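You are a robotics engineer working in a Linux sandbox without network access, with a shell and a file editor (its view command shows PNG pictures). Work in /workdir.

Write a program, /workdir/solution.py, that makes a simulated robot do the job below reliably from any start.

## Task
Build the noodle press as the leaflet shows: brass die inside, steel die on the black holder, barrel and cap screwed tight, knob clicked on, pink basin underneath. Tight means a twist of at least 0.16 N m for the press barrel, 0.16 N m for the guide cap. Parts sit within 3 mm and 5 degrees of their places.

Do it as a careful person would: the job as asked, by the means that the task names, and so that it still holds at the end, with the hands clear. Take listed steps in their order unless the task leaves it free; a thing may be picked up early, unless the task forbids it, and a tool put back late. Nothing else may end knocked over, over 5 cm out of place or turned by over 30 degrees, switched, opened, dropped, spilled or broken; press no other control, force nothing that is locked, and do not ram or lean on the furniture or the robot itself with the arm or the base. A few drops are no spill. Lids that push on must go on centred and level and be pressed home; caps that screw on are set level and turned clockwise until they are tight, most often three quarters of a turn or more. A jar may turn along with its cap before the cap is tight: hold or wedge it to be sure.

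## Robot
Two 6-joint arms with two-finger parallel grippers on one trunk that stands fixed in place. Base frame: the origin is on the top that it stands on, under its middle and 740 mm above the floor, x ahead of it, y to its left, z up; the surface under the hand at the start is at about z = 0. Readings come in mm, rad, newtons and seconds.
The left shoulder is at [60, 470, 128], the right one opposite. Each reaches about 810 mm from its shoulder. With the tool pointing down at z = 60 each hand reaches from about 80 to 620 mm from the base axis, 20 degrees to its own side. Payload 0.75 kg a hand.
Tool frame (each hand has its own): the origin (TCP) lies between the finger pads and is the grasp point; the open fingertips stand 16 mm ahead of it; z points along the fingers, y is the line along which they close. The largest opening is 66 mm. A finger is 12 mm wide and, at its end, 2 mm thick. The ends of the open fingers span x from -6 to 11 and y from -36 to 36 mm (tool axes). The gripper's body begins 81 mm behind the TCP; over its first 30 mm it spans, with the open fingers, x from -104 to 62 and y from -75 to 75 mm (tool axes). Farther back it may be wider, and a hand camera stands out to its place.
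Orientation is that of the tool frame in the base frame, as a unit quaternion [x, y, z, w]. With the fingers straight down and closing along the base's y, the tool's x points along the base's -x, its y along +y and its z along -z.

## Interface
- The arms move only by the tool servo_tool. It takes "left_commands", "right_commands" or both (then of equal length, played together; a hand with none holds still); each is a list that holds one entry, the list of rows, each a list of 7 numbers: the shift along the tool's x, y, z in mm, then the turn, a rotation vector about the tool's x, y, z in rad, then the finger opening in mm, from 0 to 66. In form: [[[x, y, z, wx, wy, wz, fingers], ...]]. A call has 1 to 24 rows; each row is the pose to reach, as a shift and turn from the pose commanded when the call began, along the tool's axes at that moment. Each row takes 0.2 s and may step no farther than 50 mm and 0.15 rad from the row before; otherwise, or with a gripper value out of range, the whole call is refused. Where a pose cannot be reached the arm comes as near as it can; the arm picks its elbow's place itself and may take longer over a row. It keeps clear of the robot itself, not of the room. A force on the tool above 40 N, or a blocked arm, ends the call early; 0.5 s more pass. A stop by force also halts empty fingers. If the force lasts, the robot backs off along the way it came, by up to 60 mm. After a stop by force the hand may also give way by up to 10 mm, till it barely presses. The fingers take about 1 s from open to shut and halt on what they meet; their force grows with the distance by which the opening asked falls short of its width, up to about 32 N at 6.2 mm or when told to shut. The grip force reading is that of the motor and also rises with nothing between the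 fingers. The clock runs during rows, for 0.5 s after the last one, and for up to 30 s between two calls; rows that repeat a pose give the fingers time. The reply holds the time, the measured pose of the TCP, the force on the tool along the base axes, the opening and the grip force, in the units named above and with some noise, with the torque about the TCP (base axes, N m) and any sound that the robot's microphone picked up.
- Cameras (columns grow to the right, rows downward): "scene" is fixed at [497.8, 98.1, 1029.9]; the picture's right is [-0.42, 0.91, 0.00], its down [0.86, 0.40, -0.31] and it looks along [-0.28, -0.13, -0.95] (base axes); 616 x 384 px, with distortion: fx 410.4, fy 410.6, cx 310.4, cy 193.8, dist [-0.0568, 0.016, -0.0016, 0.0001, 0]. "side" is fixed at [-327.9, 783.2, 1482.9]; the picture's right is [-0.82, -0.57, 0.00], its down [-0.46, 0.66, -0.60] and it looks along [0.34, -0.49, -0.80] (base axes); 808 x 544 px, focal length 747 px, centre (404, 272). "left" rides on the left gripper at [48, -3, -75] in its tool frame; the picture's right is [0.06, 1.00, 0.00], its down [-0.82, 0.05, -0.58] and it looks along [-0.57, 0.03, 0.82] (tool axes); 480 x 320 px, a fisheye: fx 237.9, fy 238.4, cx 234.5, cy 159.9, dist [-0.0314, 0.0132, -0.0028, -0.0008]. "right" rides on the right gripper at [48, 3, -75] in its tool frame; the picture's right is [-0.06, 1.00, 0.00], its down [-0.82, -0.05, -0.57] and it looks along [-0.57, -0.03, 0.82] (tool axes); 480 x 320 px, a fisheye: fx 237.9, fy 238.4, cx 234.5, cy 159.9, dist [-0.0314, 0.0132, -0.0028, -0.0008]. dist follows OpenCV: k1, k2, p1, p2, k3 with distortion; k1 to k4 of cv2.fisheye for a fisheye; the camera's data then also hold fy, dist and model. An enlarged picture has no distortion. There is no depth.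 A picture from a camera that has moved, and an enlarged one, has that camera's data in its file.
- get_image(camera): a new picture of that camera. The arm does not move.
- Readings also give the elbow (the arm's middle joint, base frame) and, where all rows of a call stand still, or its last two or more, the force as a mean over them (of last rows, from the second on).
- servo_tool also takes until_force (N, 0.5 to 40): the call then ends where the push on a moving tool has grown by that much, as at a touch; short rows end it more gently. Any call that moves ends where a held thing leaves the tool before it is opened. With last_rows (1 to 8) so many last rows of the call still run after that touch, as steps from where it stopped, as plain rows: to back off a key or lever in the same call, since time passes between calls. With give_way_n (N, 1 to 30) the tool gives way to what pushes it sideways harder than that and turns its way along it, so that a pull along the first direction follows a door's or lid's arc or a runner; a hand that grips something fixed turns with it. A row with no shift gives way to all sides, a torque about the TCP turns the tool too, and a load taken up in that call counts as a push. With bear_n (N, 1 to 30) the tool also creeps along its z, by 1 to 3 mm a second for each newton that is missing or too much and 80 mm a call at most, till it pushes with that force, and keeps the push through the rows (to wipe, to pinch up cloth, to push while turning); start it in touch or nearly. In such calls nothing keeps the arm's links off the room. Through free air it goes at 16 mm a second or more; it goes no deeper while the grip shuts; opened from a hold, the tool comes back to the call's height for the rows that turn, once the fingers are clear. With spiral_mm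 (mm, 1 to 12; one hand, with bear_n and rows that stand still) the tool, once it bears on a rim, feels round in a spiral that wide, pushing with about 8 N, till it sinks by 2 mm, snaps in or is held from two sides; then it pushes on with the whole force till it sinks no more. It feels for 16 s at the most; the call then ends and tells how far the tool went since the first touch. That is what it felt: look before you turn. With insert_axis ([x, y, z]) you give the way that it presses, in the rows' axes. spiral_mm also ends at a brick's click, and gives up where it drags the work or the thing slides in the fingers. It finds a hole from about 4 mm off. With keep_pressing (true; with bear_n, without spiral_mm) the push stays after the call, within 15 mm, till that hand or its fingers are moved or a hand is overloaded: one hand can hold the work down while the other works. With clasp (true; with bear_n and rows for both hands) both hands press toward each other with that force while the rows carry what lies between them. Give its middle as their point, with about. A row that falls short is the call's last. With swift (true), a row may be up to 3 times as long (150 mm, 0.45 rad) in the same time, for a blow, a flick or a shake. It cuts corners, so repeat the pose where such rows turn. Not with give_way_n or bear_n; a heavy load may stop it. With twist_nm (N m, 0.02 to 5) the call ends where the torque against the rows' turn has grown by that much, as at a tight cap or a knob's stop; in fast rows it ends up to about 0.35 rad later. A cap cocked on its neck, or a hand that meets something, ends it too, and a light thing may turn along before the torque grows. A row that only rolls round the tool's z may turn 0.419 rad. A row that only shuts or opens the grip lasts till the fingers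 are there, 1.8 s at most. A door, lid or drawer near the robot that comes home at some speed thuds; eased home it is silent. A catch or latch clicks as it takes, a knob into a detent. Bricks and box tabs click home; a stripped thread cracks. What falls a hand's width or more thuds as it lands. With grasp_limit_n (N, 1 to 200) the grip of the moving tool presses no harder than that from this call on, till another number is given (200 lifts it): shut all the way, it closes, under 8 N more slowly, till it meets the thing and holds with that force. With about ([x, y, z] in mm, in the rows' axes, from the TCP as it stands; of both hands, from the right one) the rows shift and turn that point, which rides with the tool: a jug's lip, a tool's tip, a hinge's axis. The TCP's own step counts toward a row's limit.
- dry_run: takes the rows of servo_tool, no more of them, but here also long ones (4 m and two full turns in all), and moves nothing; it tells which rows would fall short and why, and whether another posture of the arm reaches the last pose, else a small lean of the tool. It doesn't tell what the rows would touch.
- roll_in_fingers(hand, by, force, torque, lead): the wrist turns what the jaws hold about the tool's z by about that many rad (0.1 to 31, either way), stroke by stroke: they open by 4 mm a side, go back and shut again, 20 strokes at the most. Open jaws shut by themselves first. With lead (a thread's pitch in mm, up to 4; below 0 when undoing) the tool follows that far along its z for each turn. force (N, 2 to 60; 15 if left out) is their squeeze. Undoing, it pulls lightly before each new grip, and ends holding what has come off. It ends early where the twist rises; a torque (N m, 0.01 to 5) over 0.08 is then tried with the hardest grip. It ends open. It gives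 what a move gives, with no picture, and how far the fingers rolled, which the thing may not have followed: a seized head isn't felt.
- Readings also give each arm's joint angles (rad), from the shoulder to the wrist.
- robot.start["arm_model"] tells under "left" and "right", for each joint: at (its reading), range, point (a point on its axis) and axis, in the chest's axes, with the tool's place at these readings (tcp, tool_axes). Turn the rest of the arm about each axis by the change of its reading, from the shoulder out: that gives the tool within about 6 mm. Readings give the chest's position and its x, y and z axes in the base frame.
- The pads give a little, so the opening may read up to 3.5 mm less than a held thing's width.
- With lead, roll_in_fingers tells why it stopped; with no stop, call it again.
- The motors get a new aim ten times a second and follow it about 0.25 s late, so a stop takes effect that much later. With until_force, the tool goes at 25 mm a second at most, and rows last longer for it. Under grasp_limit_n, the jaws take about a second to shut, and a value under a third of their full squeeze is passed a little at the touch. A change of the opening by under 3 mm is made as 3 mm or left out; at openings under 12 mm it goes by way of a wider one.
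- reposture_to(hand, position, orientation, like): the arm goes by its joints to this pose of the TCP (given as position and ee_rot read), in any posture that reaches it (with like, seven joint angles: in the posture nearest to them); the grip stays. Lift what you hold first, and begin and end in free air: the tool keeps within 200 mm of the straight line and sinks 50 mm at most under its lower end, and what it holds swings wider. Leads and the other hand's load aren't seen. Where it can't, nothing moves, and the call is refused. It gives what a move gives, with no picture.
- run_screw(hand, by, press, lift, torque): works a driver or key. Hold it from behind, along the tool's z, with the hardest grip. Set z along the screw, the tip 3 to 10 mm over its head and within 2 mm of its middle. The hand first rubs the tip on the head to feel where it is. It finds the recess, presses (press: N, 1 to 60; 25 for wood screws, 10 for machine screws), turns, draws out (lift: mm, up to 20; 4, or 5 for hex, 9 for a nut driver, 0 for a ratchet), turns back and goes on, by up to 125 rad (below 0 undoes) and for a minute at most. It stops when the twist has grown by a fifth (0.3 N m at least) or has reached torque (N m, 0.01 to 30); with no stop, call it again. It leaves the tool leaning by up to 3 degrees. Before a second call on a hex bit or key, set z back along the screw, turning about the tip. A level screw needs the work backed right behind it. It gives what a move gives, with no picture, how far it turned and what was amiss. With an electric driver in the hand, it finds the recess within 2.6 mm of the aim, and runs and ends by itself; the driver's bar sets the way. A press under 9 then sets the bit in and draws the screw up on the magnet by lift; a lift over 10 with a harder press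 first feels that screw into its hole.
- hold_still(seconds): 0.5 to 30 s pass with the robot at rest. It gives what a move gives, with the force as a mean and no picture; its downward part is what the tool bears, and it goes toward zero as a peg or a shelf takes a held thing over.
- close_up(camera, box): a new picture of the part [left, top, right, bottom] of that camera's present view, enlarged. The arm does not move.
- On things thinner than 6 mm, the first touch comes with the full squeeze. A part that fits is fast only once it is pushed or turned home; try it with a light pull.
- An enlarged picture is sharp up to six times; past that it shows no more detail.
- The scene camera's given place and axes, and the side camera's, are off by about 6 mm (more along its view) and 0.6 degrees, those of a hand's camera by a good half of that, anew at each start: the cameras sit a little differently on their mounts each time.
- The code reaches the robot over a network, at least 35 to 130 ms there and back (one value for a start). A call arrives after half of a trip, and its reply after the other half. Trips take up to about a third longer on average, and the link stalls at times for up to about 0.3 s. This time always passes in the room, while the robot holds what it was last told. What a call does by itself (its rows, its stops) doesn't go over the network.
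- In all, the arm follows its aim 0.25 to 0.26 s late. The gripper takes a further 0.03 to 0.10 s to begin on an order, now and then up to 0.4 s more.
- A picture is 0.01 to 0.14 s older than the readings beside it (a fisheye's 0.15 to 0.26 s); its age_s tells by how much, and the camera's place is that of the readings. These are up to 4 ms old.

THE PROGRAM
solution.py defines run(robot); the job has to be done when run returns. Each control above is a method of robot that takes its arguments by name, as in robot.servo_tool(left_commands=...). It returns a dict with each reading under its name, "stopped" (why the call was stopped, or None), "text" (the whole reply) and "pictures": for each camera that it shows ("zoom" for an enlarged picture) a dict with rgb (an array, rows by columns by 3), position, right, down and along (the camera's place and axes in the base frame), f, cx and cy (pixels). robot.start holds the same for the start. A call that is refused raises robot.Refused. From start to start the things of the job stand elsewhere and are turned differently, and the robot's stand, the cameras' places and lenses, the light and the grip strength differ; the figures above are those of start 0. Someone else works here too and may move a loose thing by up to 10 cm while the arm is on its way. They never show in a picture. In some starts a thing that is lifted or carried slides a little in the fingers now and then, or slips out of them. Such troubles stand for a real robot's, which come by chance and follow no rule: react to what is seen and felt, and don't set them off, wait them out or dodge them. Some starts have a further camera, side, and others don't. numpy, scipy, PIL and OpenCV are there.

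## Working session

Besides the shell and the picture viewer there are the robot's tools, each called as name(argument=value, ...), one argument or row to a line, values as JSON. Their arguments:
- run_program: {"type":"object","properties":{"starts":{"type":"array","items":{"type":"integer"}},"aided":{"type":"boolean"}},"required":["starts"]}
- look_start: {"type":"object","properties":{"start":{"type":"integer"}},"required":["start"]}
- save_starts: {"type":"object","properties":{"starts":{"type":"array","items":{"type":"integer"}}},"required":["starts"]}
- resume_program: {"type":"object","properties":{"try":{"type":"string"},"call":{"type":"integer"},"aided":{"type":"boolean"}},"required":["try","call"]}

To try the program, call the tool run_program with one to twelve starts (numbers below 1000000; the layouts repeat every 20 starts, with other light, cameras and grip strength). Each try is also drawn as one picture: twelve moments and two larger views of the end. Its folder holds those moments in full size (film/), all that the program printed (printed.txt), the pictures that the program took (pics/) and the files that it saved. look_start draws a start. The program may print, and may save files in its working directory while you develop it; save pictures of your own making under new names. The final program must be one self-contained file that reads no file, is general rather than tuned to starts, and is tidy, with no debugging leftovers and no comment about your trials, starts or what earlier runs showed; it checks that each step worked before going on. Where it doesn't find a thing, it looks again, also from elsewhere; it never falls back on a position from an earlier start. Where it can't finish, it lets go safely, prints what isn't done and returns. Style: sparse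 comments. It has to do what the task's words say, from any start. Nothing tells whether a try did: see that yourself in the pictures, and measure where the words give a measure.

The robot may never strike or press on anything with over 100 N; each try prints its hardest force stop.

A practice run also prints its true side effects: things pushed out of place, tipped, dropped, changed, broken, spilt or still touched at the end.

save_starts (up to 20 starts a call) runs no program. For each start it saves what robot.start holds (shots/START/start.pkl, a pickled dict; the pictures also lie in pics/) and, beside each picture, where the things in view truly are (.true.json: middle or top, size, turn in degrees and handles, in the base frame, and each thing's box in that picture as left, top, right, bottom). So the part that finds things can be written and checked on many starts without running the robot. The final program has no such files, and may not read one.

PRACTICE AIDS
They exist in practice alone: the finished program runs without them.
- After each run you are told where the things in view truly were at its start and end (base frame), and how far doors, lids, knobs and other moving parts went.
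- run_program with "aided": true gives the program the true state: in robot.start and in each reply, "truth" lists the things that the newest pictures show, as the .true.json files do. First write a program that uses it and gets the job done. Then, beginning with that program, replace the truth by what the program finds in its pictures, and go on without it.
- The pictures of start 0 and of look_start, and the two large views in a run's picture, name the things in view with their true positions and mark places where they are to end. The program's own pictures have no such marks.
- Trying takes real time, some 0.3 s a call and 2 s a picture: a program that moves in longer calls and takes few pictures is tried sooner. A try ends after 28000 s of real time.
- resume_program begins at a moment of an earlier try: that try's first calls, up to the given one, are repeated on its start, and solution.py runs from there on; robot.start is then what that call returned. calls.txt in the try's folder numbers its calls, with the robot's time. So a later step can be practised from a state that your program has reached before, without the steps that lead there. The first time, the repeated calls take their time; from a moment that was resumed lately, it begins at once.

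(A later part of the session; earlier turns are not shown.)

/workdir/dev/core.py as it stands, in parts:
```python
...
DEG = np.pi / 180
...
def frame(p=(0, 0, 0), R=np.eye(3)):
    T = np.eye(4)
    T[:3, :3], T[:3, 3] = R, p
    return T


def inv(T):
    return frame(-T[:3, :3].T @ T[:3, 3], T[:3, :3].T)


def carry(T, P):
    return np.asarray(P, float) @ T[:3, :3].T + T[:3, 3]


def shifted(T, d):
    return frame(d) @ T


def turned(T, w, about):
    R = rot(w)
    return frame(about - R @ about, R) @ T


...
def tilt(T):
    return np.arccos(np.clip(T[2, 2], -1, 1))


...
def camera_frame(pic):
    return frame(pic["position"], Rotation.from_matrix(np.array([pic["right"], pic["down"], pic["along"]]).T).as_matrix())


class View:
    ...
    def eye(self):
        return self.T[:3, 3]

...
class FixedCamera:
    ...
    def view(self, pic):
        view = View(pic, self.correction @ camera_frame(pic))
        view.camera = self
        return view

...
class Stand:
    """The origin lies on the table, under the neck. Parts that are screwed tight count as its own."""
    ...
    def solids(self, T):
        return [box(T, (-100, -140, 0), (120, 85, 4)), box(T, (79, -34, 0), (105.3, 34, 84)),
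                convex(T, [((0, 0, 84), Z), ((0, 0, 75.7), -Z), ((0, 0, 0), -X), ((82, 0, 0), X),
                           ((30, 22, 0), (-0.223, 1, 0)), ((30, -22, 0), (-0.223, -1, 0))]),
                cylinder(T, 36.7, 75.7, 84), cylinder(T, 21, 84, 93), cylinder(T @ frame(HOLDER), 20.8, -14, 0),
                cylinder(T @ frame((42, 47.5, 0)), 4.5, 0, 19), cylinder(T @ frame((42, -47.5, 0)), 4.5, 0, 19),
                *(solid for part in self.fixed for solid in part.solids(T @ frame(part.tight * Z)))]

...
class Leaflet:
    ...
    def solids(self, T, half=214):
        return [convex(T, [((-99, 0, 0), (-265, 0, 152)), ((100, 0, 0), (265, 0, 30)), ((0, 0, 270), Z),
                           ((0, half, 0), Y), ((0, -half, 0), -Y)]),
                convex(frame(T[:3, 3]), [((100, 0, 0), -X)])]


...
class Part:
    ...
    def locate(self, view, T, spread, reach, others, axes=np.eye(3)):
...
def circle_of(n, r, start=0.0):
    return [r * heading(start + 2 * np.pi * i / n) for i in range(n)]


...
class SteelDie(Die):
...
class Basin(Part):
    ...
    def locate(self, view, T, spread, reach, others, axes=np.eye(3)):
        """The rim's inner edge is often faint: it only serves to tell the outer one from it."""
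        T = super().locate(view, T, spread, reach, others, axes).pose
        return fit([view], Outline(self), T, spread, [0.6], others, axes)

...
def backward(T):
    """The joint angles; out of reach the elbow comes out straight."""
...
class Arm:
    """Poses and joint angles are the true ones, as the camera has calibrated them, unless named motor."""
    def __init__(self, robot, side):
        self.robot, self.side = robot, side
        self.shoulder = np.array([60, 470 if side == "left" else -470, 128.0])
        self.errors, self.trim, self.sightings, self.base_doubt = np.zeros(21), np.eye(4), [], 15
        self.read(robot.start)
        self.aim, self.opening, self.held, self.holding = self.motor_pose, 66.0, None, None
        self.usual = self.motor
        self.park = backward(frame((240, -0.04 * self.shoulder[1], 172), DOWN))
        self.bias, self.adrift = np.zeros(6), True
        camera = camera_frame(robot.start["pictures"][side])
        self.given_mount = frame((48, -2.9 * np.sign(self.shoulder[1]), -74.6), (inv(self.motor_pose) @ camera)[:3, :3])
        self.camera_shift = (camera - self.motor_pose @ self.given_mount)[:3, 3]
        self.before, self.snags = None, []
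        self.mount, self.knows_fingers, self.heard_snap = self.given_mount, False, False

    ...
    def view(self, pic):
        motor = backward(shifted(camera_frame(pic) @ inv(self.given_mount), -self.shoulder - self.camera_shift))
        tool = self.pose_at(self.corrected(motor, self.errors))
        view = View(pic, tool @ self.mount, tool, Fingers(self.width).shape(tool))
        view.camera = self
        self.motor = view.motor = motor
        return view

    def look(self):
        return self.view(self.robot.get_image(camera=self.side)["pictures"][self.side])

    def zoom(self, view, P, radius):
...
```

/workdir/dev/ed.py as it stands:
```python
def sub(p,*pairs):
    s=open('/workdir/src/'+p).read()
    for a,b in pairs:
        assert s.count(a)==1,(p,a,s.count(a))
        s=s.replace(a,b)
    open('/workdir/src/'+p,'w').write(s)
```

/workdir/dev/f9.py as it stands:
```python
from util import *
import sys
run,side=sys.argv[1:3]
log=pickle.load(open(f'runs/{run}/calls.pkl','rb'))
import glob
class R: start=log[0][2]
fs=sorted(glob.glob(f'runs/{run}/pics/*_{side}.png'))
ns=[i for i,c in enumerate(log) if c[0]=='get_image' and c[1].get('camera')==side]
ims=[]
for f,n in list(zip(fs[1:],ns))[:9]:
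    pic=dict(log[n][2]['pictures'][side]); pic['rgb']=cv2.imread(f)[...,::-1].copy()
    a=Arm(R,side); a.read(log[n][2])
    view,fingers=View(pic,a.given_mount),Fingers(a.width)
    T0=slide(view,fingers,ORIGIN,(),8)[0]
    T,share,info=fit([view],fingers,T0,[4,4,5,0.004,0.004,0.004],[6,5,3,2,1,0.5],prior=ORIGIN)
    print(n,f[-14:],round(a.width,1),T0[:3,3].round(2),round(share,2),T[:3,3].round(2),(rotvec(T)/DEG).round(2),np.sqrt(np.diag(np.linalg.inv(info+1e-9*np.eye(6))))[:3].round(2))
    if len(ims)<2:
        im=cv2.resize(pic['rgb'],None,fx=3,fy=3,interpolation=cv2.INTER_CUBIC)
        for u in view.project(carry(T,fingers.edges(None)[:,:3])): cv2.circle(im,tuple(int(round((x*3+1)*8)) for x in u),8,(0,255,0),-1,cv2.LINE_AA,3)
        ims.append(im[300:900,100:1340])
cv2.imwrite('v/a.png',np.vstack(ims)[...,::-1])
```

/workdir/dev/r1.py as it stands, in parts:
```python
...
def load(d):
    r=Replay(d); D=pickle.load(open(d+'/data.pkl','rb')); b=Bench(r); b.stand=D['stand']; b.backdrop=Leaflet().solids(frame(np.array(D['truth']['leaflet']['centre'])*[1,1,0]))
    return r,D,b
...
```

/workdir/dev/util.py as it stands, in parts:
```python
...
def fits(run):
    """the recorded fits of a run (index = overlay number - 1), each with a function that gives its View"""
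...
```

View /workdir/v/a.png

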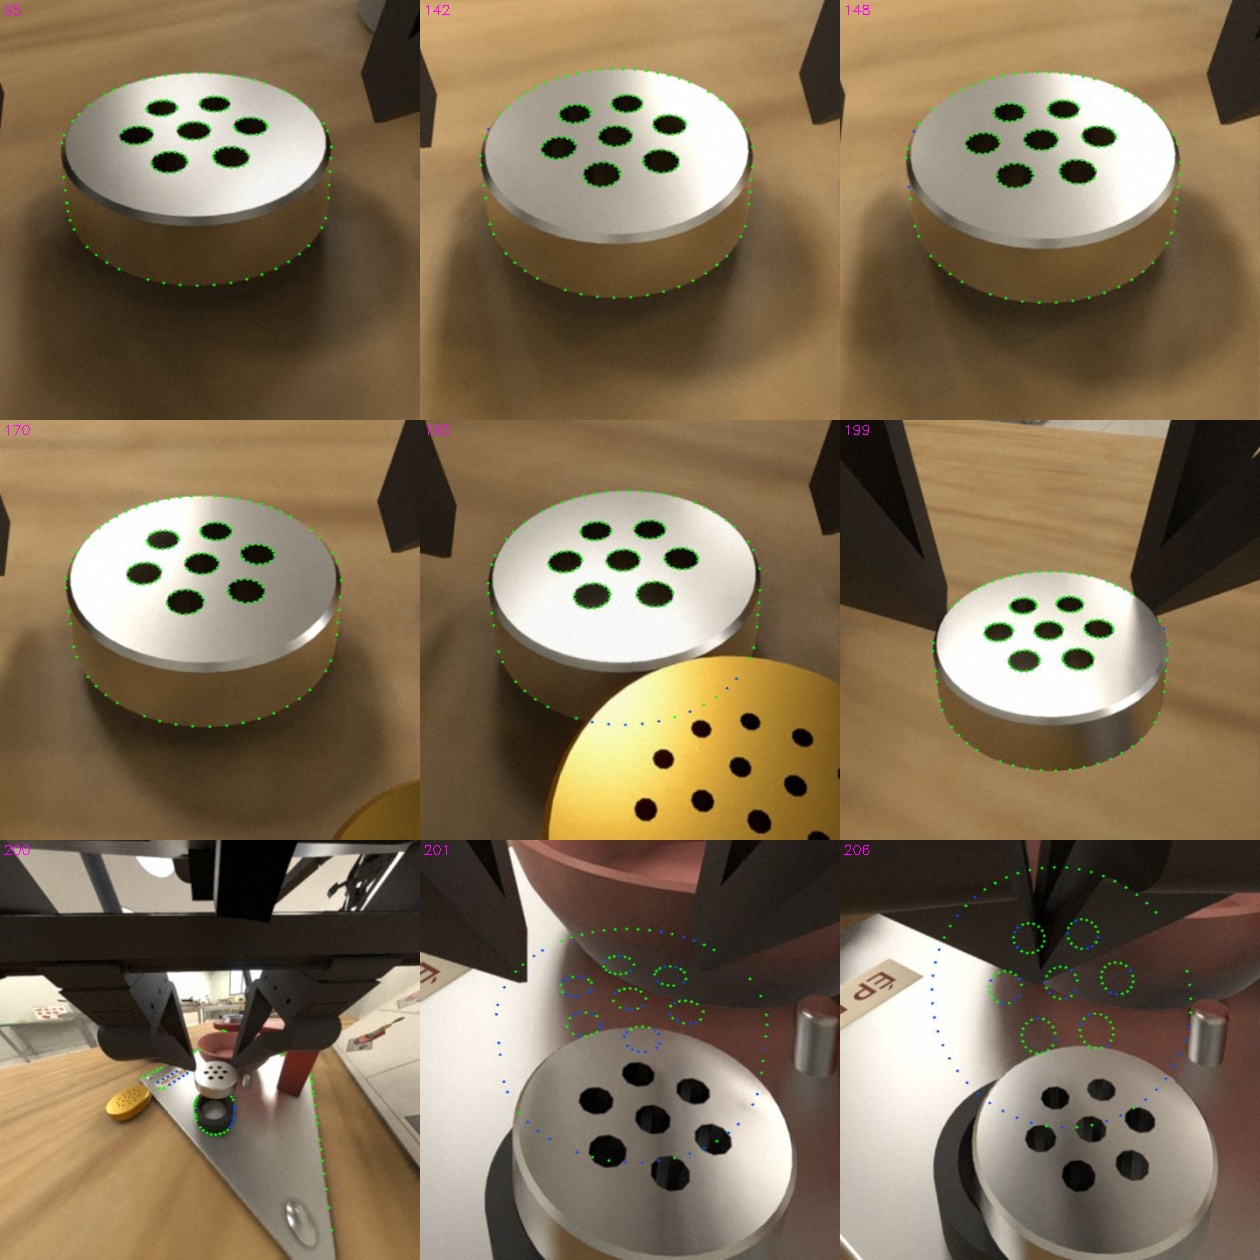

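```bash
cd /workdir; sed -i "s/a=Arm(R,side); a.read(log\[n\]\[2\])/a=Arm(R,side); a.read([c[2] for c in log[:n] if side+'_gripper_width' in c[2]][-1])/" dev/f9.py; python dev/f9.py 069_start438 right && echo drawn
```

```text
3 /004_right.png 66.0 [ 0.48 -1.47  0.31] 1.0 [-1.64 -4.43  7.86] [ 0.11 -0.1  -0.14] [0.12 0.09 0.29]
10 /012_right.png 66.0 [ 0.87 -1.45  0.63] 0.96 [-1.71 -4.45  7.9 ] [ 0.09 -0.09 -0.12] [0.12 0.1  0.31]
12 /014_right.png 66.0 [ 0.87 -1.45  0.63] 0.92 [-1.62 -4.38  8.12] [ 0.05 -0.05 -0.09] [0.13 0.12 0.31]
14 /017_right.png 66.0 [ 0.87 -1.45  0.63] 0.78 [-1.75 -4.39  8.3 ] [ 0.1  -0.05 -0.11] [0.13 0.12 0.37]
16 /019_right.png 66.0 [ 0.48 -1.47  0.31] 1.0 [-1.7  -4.37  8.17] [ 0.08 -0.11 -0.11] [0.12 0.1  0.3 ]
18 /022_right.png 66.0 [ 0.87 -1.45  0.63] 0.93 [-1.67 -4.37  8.04] [ 0.12 -0.03 -0.1 ] [0.13 0.1  0.31]
20 /024_right.png 66.0 [ 0.48 -1.47  0.31] 1.0 [-1.67 -4.32  8.03] [ 0.07 -0.11 -0.07] [0.12 0.09 0.29]
44 /054_right.png 66.0 [ 0.48 -1.47  0.31] 1.0 [-1.64 -4.44  7.9 ] [ 0.1  -0.1  -0.14] [0.12 0.09 0.29]
61 /073_right.png 66.0 [ 0.87 -1.45  0.63] 0.97 [-1.73 -4.34  8.1 ] [ 0.07 -0.07 -0.05] [0.12 0.1  0.29]
drawn
```

View /workdir/v/a.png

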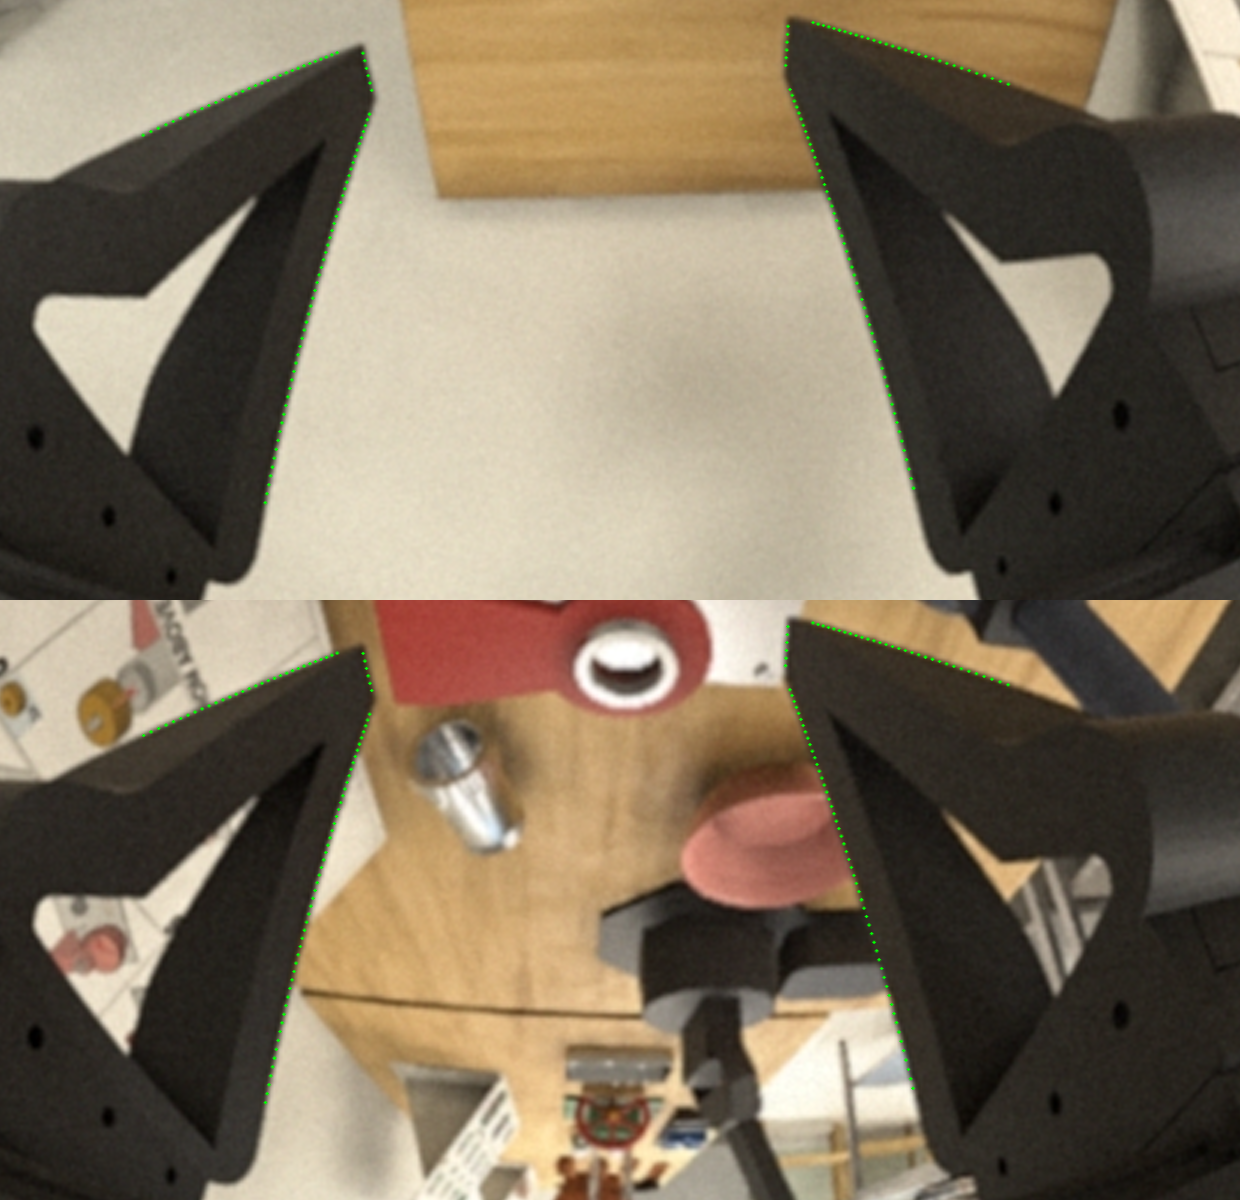

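```bash
cd /workdir; python - <<'EOF'
import sys; sys.path.insert(0,'dev')
from util import *
rows=[]
for f in sorted(glob.glob('runs/06[3-9]_start*/calls.pkl')):
    log=pickle.load(open(f,'rb'))
    class R: start=log[0][2]
    for side in ('right','left'):
        a=Arm(R,side); M=inv(a.motor_pose)@camera_frame(R.start['pictures'][side])
        rows.append((f.split('/')[1],side,M[:3,3],a.camera_shift,a.given_mount[:3,2],a.given_mount[:3,0]))
for r in rows[-26:]: print(*r)
EOF
```

```text
068_start426 right [ 48.18   3.64 -74.68] [-0.18  0.74  0.08] [-0.57 -0.03  0.82] [-0.06  1.   -0.  ]
068_start426 left [ 49.33  -1.9  -74.25] [-1.32  1.02 -0.31] [-0.57  0.03  0.82] [0.06 1.   0.  ]
069_start425 right [ 48.22   2.63 -74.69] [-0.22 -0.27  0.1 ] [-0.57 -0.03  0.82] [-0.06  1.   -0.  ]
069_start425 left [ 47.71  -4.13 -74.52] [ 0.28 -1.23 -0.1 ] [-0.57  0.03  0.82] [0.06 1.   0.  ]
069_start427 right [ 48.72   3.29 -74.48] [-0.72  0.38 -0.11] [-0.57 -0.03  0.82] [-0.06  1.   -0.  ]
069_start427 left [ 49.54  -1.4  -74.35] [-1.53  1.51 -0.19] [-0.58  0.03  0.82] [0.06 1.   0.  ]
069_start428 right [ 47.73   2.49 -74.27] [ 0.26 -0.41 -0.33] [-0.58 -0.03  0.82] [-0.06  1.   -0.  ]
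069_start428 left [ 47.91  -4.35 -74.12] [ 0.07 -1.44 -0.5 ] [-0.58  0.03  0.82] [ 0.06  1.   -0.  ]
069_start429 right [ 48.28   2.89 -74.46] [-0.28 -0.01 -0.13] [-0.57 -0.04  0.82] [-0.06  1.    0.  ]
069_start429 left [ 49.27  -3.   -74.29] [-1.28 -0.09 -0.3 ] [-0.57  0.03  0.82] [0.06 1.   0.  ]
069_start430 right [ 47.67   3.29 -74.39] [ 0.32  0.39 -0.22] [-0.57 -0.04  0.82] [-0.06  1.    0.  ]
069_start430 left [ 48.38  -1.9  -74.06] [-0.38  1.01 -0.52] [-0.57  0.03  0.82] [0.06 1.   0.  ]
069_start431 right [ 48.62   2.59 -74.67] [-0.62 -0.32  0.08] [-0.57 -0.03  0.82] [-0.06  1.    0.  ]
069_start431 left [ 49.33  -3.55 -74.19] [-1.33 -0.64 -0.4 ] [-0.57  0.03  0.82] [0.06 1.   0.  ]
069_start432 right [ 47.53   2.39 -74.49] [ 0.47 -0.51 -0.11] [-0.57 -0.03  0.82] [-0.06  1.   -0.  ]
069_start432 left [ 45.81  -3.38 -74.04] [ 2.18 -0.48 -0.6 ] [-0.57  0.03  0.82] [0.06 1.   0.  ]
069_start433 right [ 47.91   3.24 -74.2 ] [ 0.08  0.33 -0.4 ] [-0.57 -0.03  0.82] [-0.06  1.   -0.  ]
069_start433 left [ 48.54  -1.15 -74.25] [-0.54  1.76 -0.32] [-0.57  0.04  0.82] [ 0.06  1.   -0.  ]
069_start435 right [ 47.87   2.48 -74.58] [ 0.13 -0.42 -0.02] [-0.57 -0.03  0.82] [-0.06  1.   -0.  ]
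069_start435 left [ 45.6   -3.66 -72.62] [ 2.37 -0.74 -2.01] [-0.57  0.04  0.82] [0.06 1.   0.  ]
069_start436 right [ 48.27   3.34 -74.38] [-0.27  0.43 -0.23] [-0.57 -0.03  0.82] [-0.06  1.    0.  ]
069_start436 left [ 49.33  -1.81 -73.95] [-1.34  1.11 -0.61] [-0.57  0.03  0.82] [ 0.06  1.   -0.  ]
069_start438 right [ 43.73   2.18 -67.95] [ 4.18 -0.82 -6.7 ] [-0.57 -0.03  0.82] [-0.06  1.   -0.  ]
069_start438 left [ 48.52  -4.1  -74.  ] [-0.54 -1.19 -0.61] [-0.57  0.03  0.82] [0.06 1.   0.  ]
069_start441 right [ 47.68   2.93 -74.75] [0.32 0.03 0.15] [-0.57 -0.03  0.82] [-0.06  1.   -0.  ]
069_start441 left [ 46.54  -2.45 -74.08] [ 1.46  0.45 -0.53] [-0.57  0.04  0.82] [ 0.06  1.   -0.  ]
```

```bash
cd /workdir; cat > dev/m9.py <<'EOF'
from util import *
rows=[]
for f in sorted(glob.glob(sys.argv[1])):
    log=pickle.load(open(f,'rb'))
    for side in ('right','left'):
        A,y,last=[],[],None
        for name,kw,r in log:
            if isinstance(r,str): continue
            if side+'_position' in r: last=frame(r[side+'_position'],Rotation.from_quat(r[side+'_ee_rot']).as_matrix())
            if name in('get_image','start') and side in r['pictures']:
                A.append(np.c_[last[:3,:3],np.eye(3)]); y.append(camera_frame(r['pictures'][side])[:3,3]-last[:3,3])
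        A,y=np.vstack(A),np.concatenate(y); x=np.linalg.lstsq(A,y,rcond=None)[0]
        rows.append((f.split('/')[1],side,x[:3]-[48,2.9 if side=='right' else -2.9,-74.6],x[3:],round(np.std(A@x-y),2),len(y)//3))
a=np.array([r[2] for r in rows]); print(len(rows),a.mean(0),a.std(0),np.array([r[3] for r in rows]).std(0))
for r in sorted(rows,key=lambda r:-np.linalg.norm(r[2]))[:14]: print(*r)
EOF
python dev/m9.py 'runs/0[4-6]*_start*/calls.pkl'
```

```text
362 [-0.18  0.    0.23] [1.78 0.14 2.8 ] [1.93 0.95 2.8 ]
051_start318 right [-23.99  -1.23  37.35] [-23.5    2.15  37.55] 0.0 1
051_start318 left [-23.58   2.25  37.53] [-23.9   -1.05  37.4 ] 0.0 1
069_start438 right [-4.63 -0.28  6.68] [-0.19 -0.42 -0.05] 0.18 86
069_start435 left [-1.27  0.11  1.78] [ 1.17 -0.84 -0.32] 0.18 57
044_start212 left [ 1.58 -0.07  1.24] [-1.13 -0.59 -0.19] 0.18 48
043_start204 left [ 1.26 -0.02  0.87] [ 0.18 -2.02 -0.47] 0.18 44
067_start422 left [-0.73  0.08  0.98] [-0.79 -1.7  -0.41] 0.18 52
058_start348 left [ 0.94 -0.06  0.76] [-1.11 -1.58 -0.5 ] 0.33 52
067_start423 left [ 0.72 -0.01  0.44] [ 1.55  0.48 -0.46] 0.29 55
067_start419 left [-0.44  0.    0.48] [-1.38 -0.4  -0.36] 0.18 63
052_start330 right [-0.1  -0.04 -0.35] [-0.02 -0.43 -0.47] 0.18 57
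049_start316 right [-0.15 -0.06  0.29] [ 0.    0.64 -0.03] 0.17 77
040_start124 right [-0.16 -0.01 -0.28] [ 0.24  0.43 -0.42] 0.18 87
044_start205 left [-0.16  0.04  0.22] [-1.37  0.27 -0.28] 0.16 70
```

```bash
cd /workdir; cat > /tmp/e.py <<'EOF'
import sys; sys.path.insert(0,'dev')
from ed import sub
sub('d_arm.py',
 ('''        self.camera_shift = (camera - self.motor_pose @ self.given_mount)[:3, 3]
''','''        self.comparisons, self.camera_shift = np.eye(6, 7) * 0.2 / np.c_[[3, 3, 3, 1.5, 1.5, 0.4]], np.zeros(6)
'''),
 ('''        motor = backward(shifted(camera_frame(pic) @ inv(self.given_mount), -self.shoulder - self.camera_shift))
''','''        T = camera_frame(pic) @ inv(self.given_mount)
        motor = backward(shifted(T, -self.shoulder - T[:3, :3] @ self.camera_shift[:3] - self.camera_shift[3:]))
'''),
 ('''        return self.view(self.robot.get_image(camera=self.side)["pictures"][self.side])
''','''        """Takes a picture, and fits how its given place lies from the readings: along the tool's axes and along the base's."""
        pic = self.robot.get_image(camera=self.side)["pictures"][self.side]
        T = camera_frame(pic) @ inv(self.given_mount)
        self.comparisons = np.vstack([self.comparisons, np.c_[T[:3, :3], np.eye(3), (T - self.motor_pose)[:3, 3]]])
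        self.camera_shift = np.linalg.lstsq(self.comparisons[:, :6], self.comparisons[:, 6], rcond=None)[0]
        return self.view(pic)
'''))
EOF
cp dev/core.py /tmp/core_before.py; cat dev/r2.py; sed -n '30,60p' dev/util.py; grep "recognise steel" runs/069_start438/log.txt | awk '$1>279 && $1<308 && $5>0.4'
```

```text
# replay RUN up to a call number; returns the job
from util import *
import core
from r1 import NAMES
def replay(run, upto):
    R=Replay('/workdir/runs/'+run)
    class Stop(BaseException): pass
    class Rb:
        start=R.start; Refused=Replay.Refused; log=[]
        def __getattr__(s,name):
            def call(**kw):
                if R.n>=upto: raise Stop
                return getattr(R,name)(**kw)
            return call
    def truth(*a): R.n+=1
    core.truth=truth; core.NAMES=NAMES; core.DEV={'robot':Rb}
    j=Job(Rb())
    try: j.build()
    except Stop: pass
    return j
    class Refused(Exception): pass
    def __init__(s,d):
        s.d=d; s.log=pickle.load(open(d+'/calls.pkl','rb')); s.files=sorted(glob.glob(d+'/pics/*.png'),key=lambda f:(int(f.split('/')[-1].split('_')[0]),f)); s.n=0
        s.start=s.log[0][2]
        for k,p in s.start['pictures'].items(): p['rgb']=cv2.imread(f'{d}/pics/000_{k}.png')[...,::-1].copy()
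        s.files=[f for f in s.files if '/000_' not in f]; i=0
        for name,kw,r in s.log[1:]:
            if isinstance(r,dict):
                for k,p in r['pictures'].items(): p['file']=s.files[i]; i+=1
    def reply(s,n):
        r=s.log[n][2]
        if isinstance(r,str): raise s.Refused(r)
        return {**r,'pictures':{k:{**p,'rgb':cv2.imread(p['file'])[...,::-1].copy()} for k,p in r['pictures'].items()}}
    def __getattr__(s,name):
        def call(**kw):
            s.n+=1
            if s.n>=len(s.log) or s.log[s.n][0]!=name: raise SystemExit(f'replay ends at {s.n} {name}')
            return s.reply(s.n)
        return call

def fits(run):
    """the recorded fits of a run (index = overlay number - 1), each with a function that gives its View"""
    d='/workdir/runs/'+run; F=pickle.load(open(d+'/fits.pkl','rb')); R=Replay(d)
    pics=[p for _,_,r in R.log if isinstance(r,dict) for p in r['pictures'].values() if 'file' in p]
    for f in F:
        def view(f=f):
            file=f['pic'].get('file') or [p['file'] for p in pics if all(np.array_equal(p[k],f['pic'][k]) for k in ('position','along','cx','cy','f'))][-1]
            return View({**f['pic'],'rgb':cv2.imread(file)[...,::-1].copy()},f['T'],f['tool'],Fingers(f['width']).shape(f['tool']) if f['tool'] is not None else ())
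        f['view']=view
    return F
282 recognise steel die 180 0.00 [153.75 101.02  11.54] #217
282 recognise steel die 90 0.39 [154.03 141.65  25.  ] #218
282 recognise steel die 90 0.00 [146.54 104.25  25.  ] #219
283 recognise steel die 180 0.00 [130.43  64.67  11.55] #221
283 recognise steel die 90 0.00 [123.65  66.77  25.  ] #222
283 recognise steel die 90 0.00 [121.64  66.7   25.  ] #223
284 recognise steel die 180 0.13 [131.93 -36.41  11.55] #225
284 recognise steel die 90 0.40 [118.27 -21.77  24.97] #226
284 recognise steel die 90 0.28 [117.2  -28.79  25.04] #227
285 recognise steel die 180 0.00 [260.95  72.56  11.5 ] #229
285 recognise steel die 90 0.00 [253.75  84.33  25.  ] #230
285 recognise steel die 90 0.00 [249.29  88.17  25.  ] #231
286 recognise steel die 180 0.00 [228.44  22.53  11.5 ] #233
286 recognise steel die 90 0.00 [220.44   7.5   25.  ] #234
286 recognise steel die 90 0.00 [222.02  13.47  25.  ] #235
287 recognise steel die 180 0.06 [  9.92 -82.2    7.47] #237
287 recognise steel die 90 0.22 [  25.04 -109.19   20.98] #238
287 recognise steel die 90 0.18 [  29.05 -118.7    21.01] #239
289 recognise steel die 180 0.00 [248.  138.   11.5] #241
289 recognise steel die 90 0.00 [230.32 118.38  25.  ] #242
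289 recognise steel die 90 0.00 [227.43 115.18  25.  ] #243
290 recognise steel die 180 0.37 [ 376.7  -329.63    7.57] #245
290 recognise steel die 90 0.20 [ 359.34 -301.03   21.13] #246
290 recognise steel die 90 0.42 [ 388.53 -303.9    20.93] #247
291 recognise steel die 180 0.00 [76.15 49.64 11.5 ] #249
291 recognise steel die 90 0.00 [76.64 43.83 25.  ] #250
291 recognise steel die 90 0.00 [72.33 44.94 25.  ] #251
292 recognise steel die 180 0.21 [ 318.   -354.13    7.42] #253
292 recognise steel die 90 0.19 [ 303.97 -361.48   21.11] #254
292 recognise steel die 90 0.59 [ 311.49 -378.29   21.05] #255
293 recognise steel die 180 0.00 [220.2  -43.    11.47] #257
293 recognise steel die 90 0.00 [201.05 -47.49  24.6 ] #258
293 recognise steel die 90 0.00 [211.1  -45.03  25.15] #259
294 recognise steel die 180 0.00 [112.33 381.19   7.55] #261
294 recognise steel die 90 0.00 [115.73 375.03  21.08] #262
294 recognise steel die 90 0.00 [106.76 367.93  21.12] #263
295 recognise steel die 180 0.40 [ 436.57 -357.29    7.46] #265
295 recognise steel die 90 0.39 [ 488.72 -306.31   21.43] #266
295 recognise steel die 90 0.34 [ 484.78 -306.35   21.1 ] #267
296 recognise steel die 180 0.00 [201.36 146.8    7.5 ] #269
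296 recognise steel die 90 0.00 [170.46 133.44  21.  ] #270
296 recognise steel die 90 0.00 [199.43 125.71  21.  ] #271
297 recognise steel die 180 0.00 [ 380.  -570.     7.5] #273
297 recognise steel die 90 0.00 [ 380. -570.   21.] #274
297 recognise steel die 90 0.00 [ 380. -570.   21.] #275
300 recognise steel die 90 0.14 [ 311.21 -373.55   21.76] #276
300 recognise steel die 180 0.11 [ 326.89 -361.82    8.96] #278
300 recognise steel die 90 0.15 [ 322.26 -379.79   19.85] #279
300 recognise steel die 90 0.13 [ 317.29 -379.75   20.19] #280
300 recognise steel die 20 0.10 [ 292.86 -370.92   12.36] #281
300 recognise steel die 43 0.26 [ 328.12 -363.05   18.63] #282
300 recognise steel die 66 0.18 [ 325.73 -374.95   20.42] #283
300 recognise steel die 66 0.10 [ 314.58 -380.07   20.42] #284
300 recognise steel die 112 0.17 [ 328.25 -387.95   20.97] #285
300 recognise steel die 112 0.12 [ 301.4  -381.62   22.15] #286
300 recognise steel die 135 0.22 [ 328.62 -365.25   20.13] #287
300 recognise steel die 158 0.17 [ 327.81 -374.68   16.8 ] #288
304 recognise steel die 90 0.32 [117.54 -37.27  18.68] #289
304 recognise steel die 180 0.12 [102.73 -25.16  11.86] #291
304 recognise steel die 90 0.19 [121.09 -37.81  26.15] #292
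304 recognise steel die 90 0.09 [102.92  -2.15  25.47] #293
304 recognise steel die 20 0.04 [109.04   7.87  17.56] #294
304 recognise steel die 43 0.04 [110.49   4.31  21.36] #295
304 recognise steel die 66 0.56 [128.91 -45.75  28.98] #296
304 recognise steel die 66 0.05 [109.55   3.36  24.4 ] #297
304 recognise steel die 112 0.60 [126.79 -45.14  25.42] #298
304 recognise steel die 112 0.16 [113.87 -43.71  27.11] #299
304 recognise steel die 135 0.27 [130.6  -39.99  23.3 ] #300
304 recognise steel die 158 0.23 [133.73 -37.81  16.77] #301
```

```bash
cd /workdir; cat > dev/c9.py <<'EOF'
from r2 import *
F=fits('069_start438'); f=F[214]; print(f['kind'],f['n'])
view=f['view'](); part=SteelDie(); stand=frame((176.48,59,0)); others=Stand().solids(stand)+Basin().solids(stand@frame(4*Z))
seat=stand@frame(part.seat); middle=carry(seat,part.middle)
for label,T,reach in [('level+5',shifted(seat,5*Z),12),('level+5',shifted(seat,5*Z),16),('level',seat,16)]+[(f'c{i}',turned(seat,0.35*w,middle),16) for i,w in enumerate(circle_of(6,1))]:
    s=part.locate(view,T,[8,8,6,0.15,0.15,0.15],reach,others); print(label,reach,round(s.share,2),carry(s.pose,part.middle)-middle,round(tilt(s.pose)/DEG))
EOF
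python dev/c9.py
```

```text
cocked 279
level+5 12 0.41 [ 0.01 -1.62 -5.43] 6
level+5 16 0.44 [ 0.22 -1.34 -5.67] 8
level 16 0.43 [ 0.13 -0.99 -6.29] 9
c0 16 0.41 [-0.33 -0.32 -5.71] 21
c1 16 0.32 [-0.17 -2.12 -0.77] 20
c2 16 0.29 [-0.36 -1.82 -4.24] 12
c3 16 0.35 [ 0.04 -4.13  2.78] 14
c4 16 0.28 [ 1.17 -0.44 -1.25] 26
c5 16 0.45 [ 0.65 -2.   -2.35] 17
```

```bash
cd /workdir && cat /tmp/e.py && grep -n "camera_shift\|comparisons" src/*.py && grep -n "vain_searches" src/*.py
```

```text
import sys; sys.path.insert(0,'dev')
from ed import sub
sub('d_arm.py',
 ('''        self.camera_shift = (camera - self.motor_pose @ self.given_mount)[:3, 3]
''','''        self.comparisons, self.camera_shift = np.eye(6, 7) * 0.2 / np.c_[[3, 3, 3, 1.5, 1.5, 0.4]], np.zeros(6)
'''),
 ('''        motor = backward(shifted(camera_frame(pic) @ inv(self.given_mount), -self.shoulder - self.camera_shift))
''','''        T = camera_frame(pic) @ inv(self.given_mount)
        motor = backward(shifted(T, -self.shoulder - T[:3, :3] @ self.camera_shift[:3] - self.camera_shift[3:]))
'''),
 ('''        return self.view(self.robot.get_image(camera=self.side)["pictures"][self.side])
''','''        """Takes a picture, and fits how its given place lies from the readings: along the tool's axes and along the base's."""
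        pic = self.robot.get_image(camera=self.side)["pictures"][self.side]
        T = camera_frame(pic) @ inv(self.given_mount)
        self.comparisons = np.vstack([self.comparisons, np.c_[T[:3, :3], np.eye(3), (T - self.motor_pose)[:3, 3]]])
        self.camera_shift = np.linalg.lstsq(self.comparisons[:, :6], self.comparisons[:, 6], rcond=None)[0]
        return self.view(pic)
'''))
src/d_arm.py:83:        self.camera_shift = (camera - self.motor_pose @ self.given_mount)[:3, 3]
src/d_arm.py:155:        motor = backward(shifted(camera_frame(pic) @ inv(self.given_mount), -self.shoulder - self.camera_shift))
src/c_parts.py:25:        self.mounted, self.vain_searches, self.turns = False, 0, 0.0
src/e_bench.py:45:        hollow = part is self.basin and any(other.vain_searches for other in self.parts)
src/e_bench.py:61:                  for part in self.missing() if part.vain_searches < 2]
src/e_bench.py:268:            part.vain_searches += 1
src/e_bench.py:276:            if part.vain_searches:
src/e_bench.py:355:        solids = [*self.fixtures(part), *self.loose(part)] if part.vain_searches else [table, self.model.solids(self.stand)[0]]
src/f_job.py:111:        arm.held, arm.holding, part.pose, part.mounted, part.vain_searches, part.turns = part, holding, None, False, 0, 0.0
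src/f_job.py:519:            part.pose, part.vain_searches = None, 2
src/f_job.py:573:        self.draw_basin([part for part in self.missing() if part.vain_searches > 1])
src/f_job.py:595:                if any(part.vain_searches > 3 for part in self.missing()):
```

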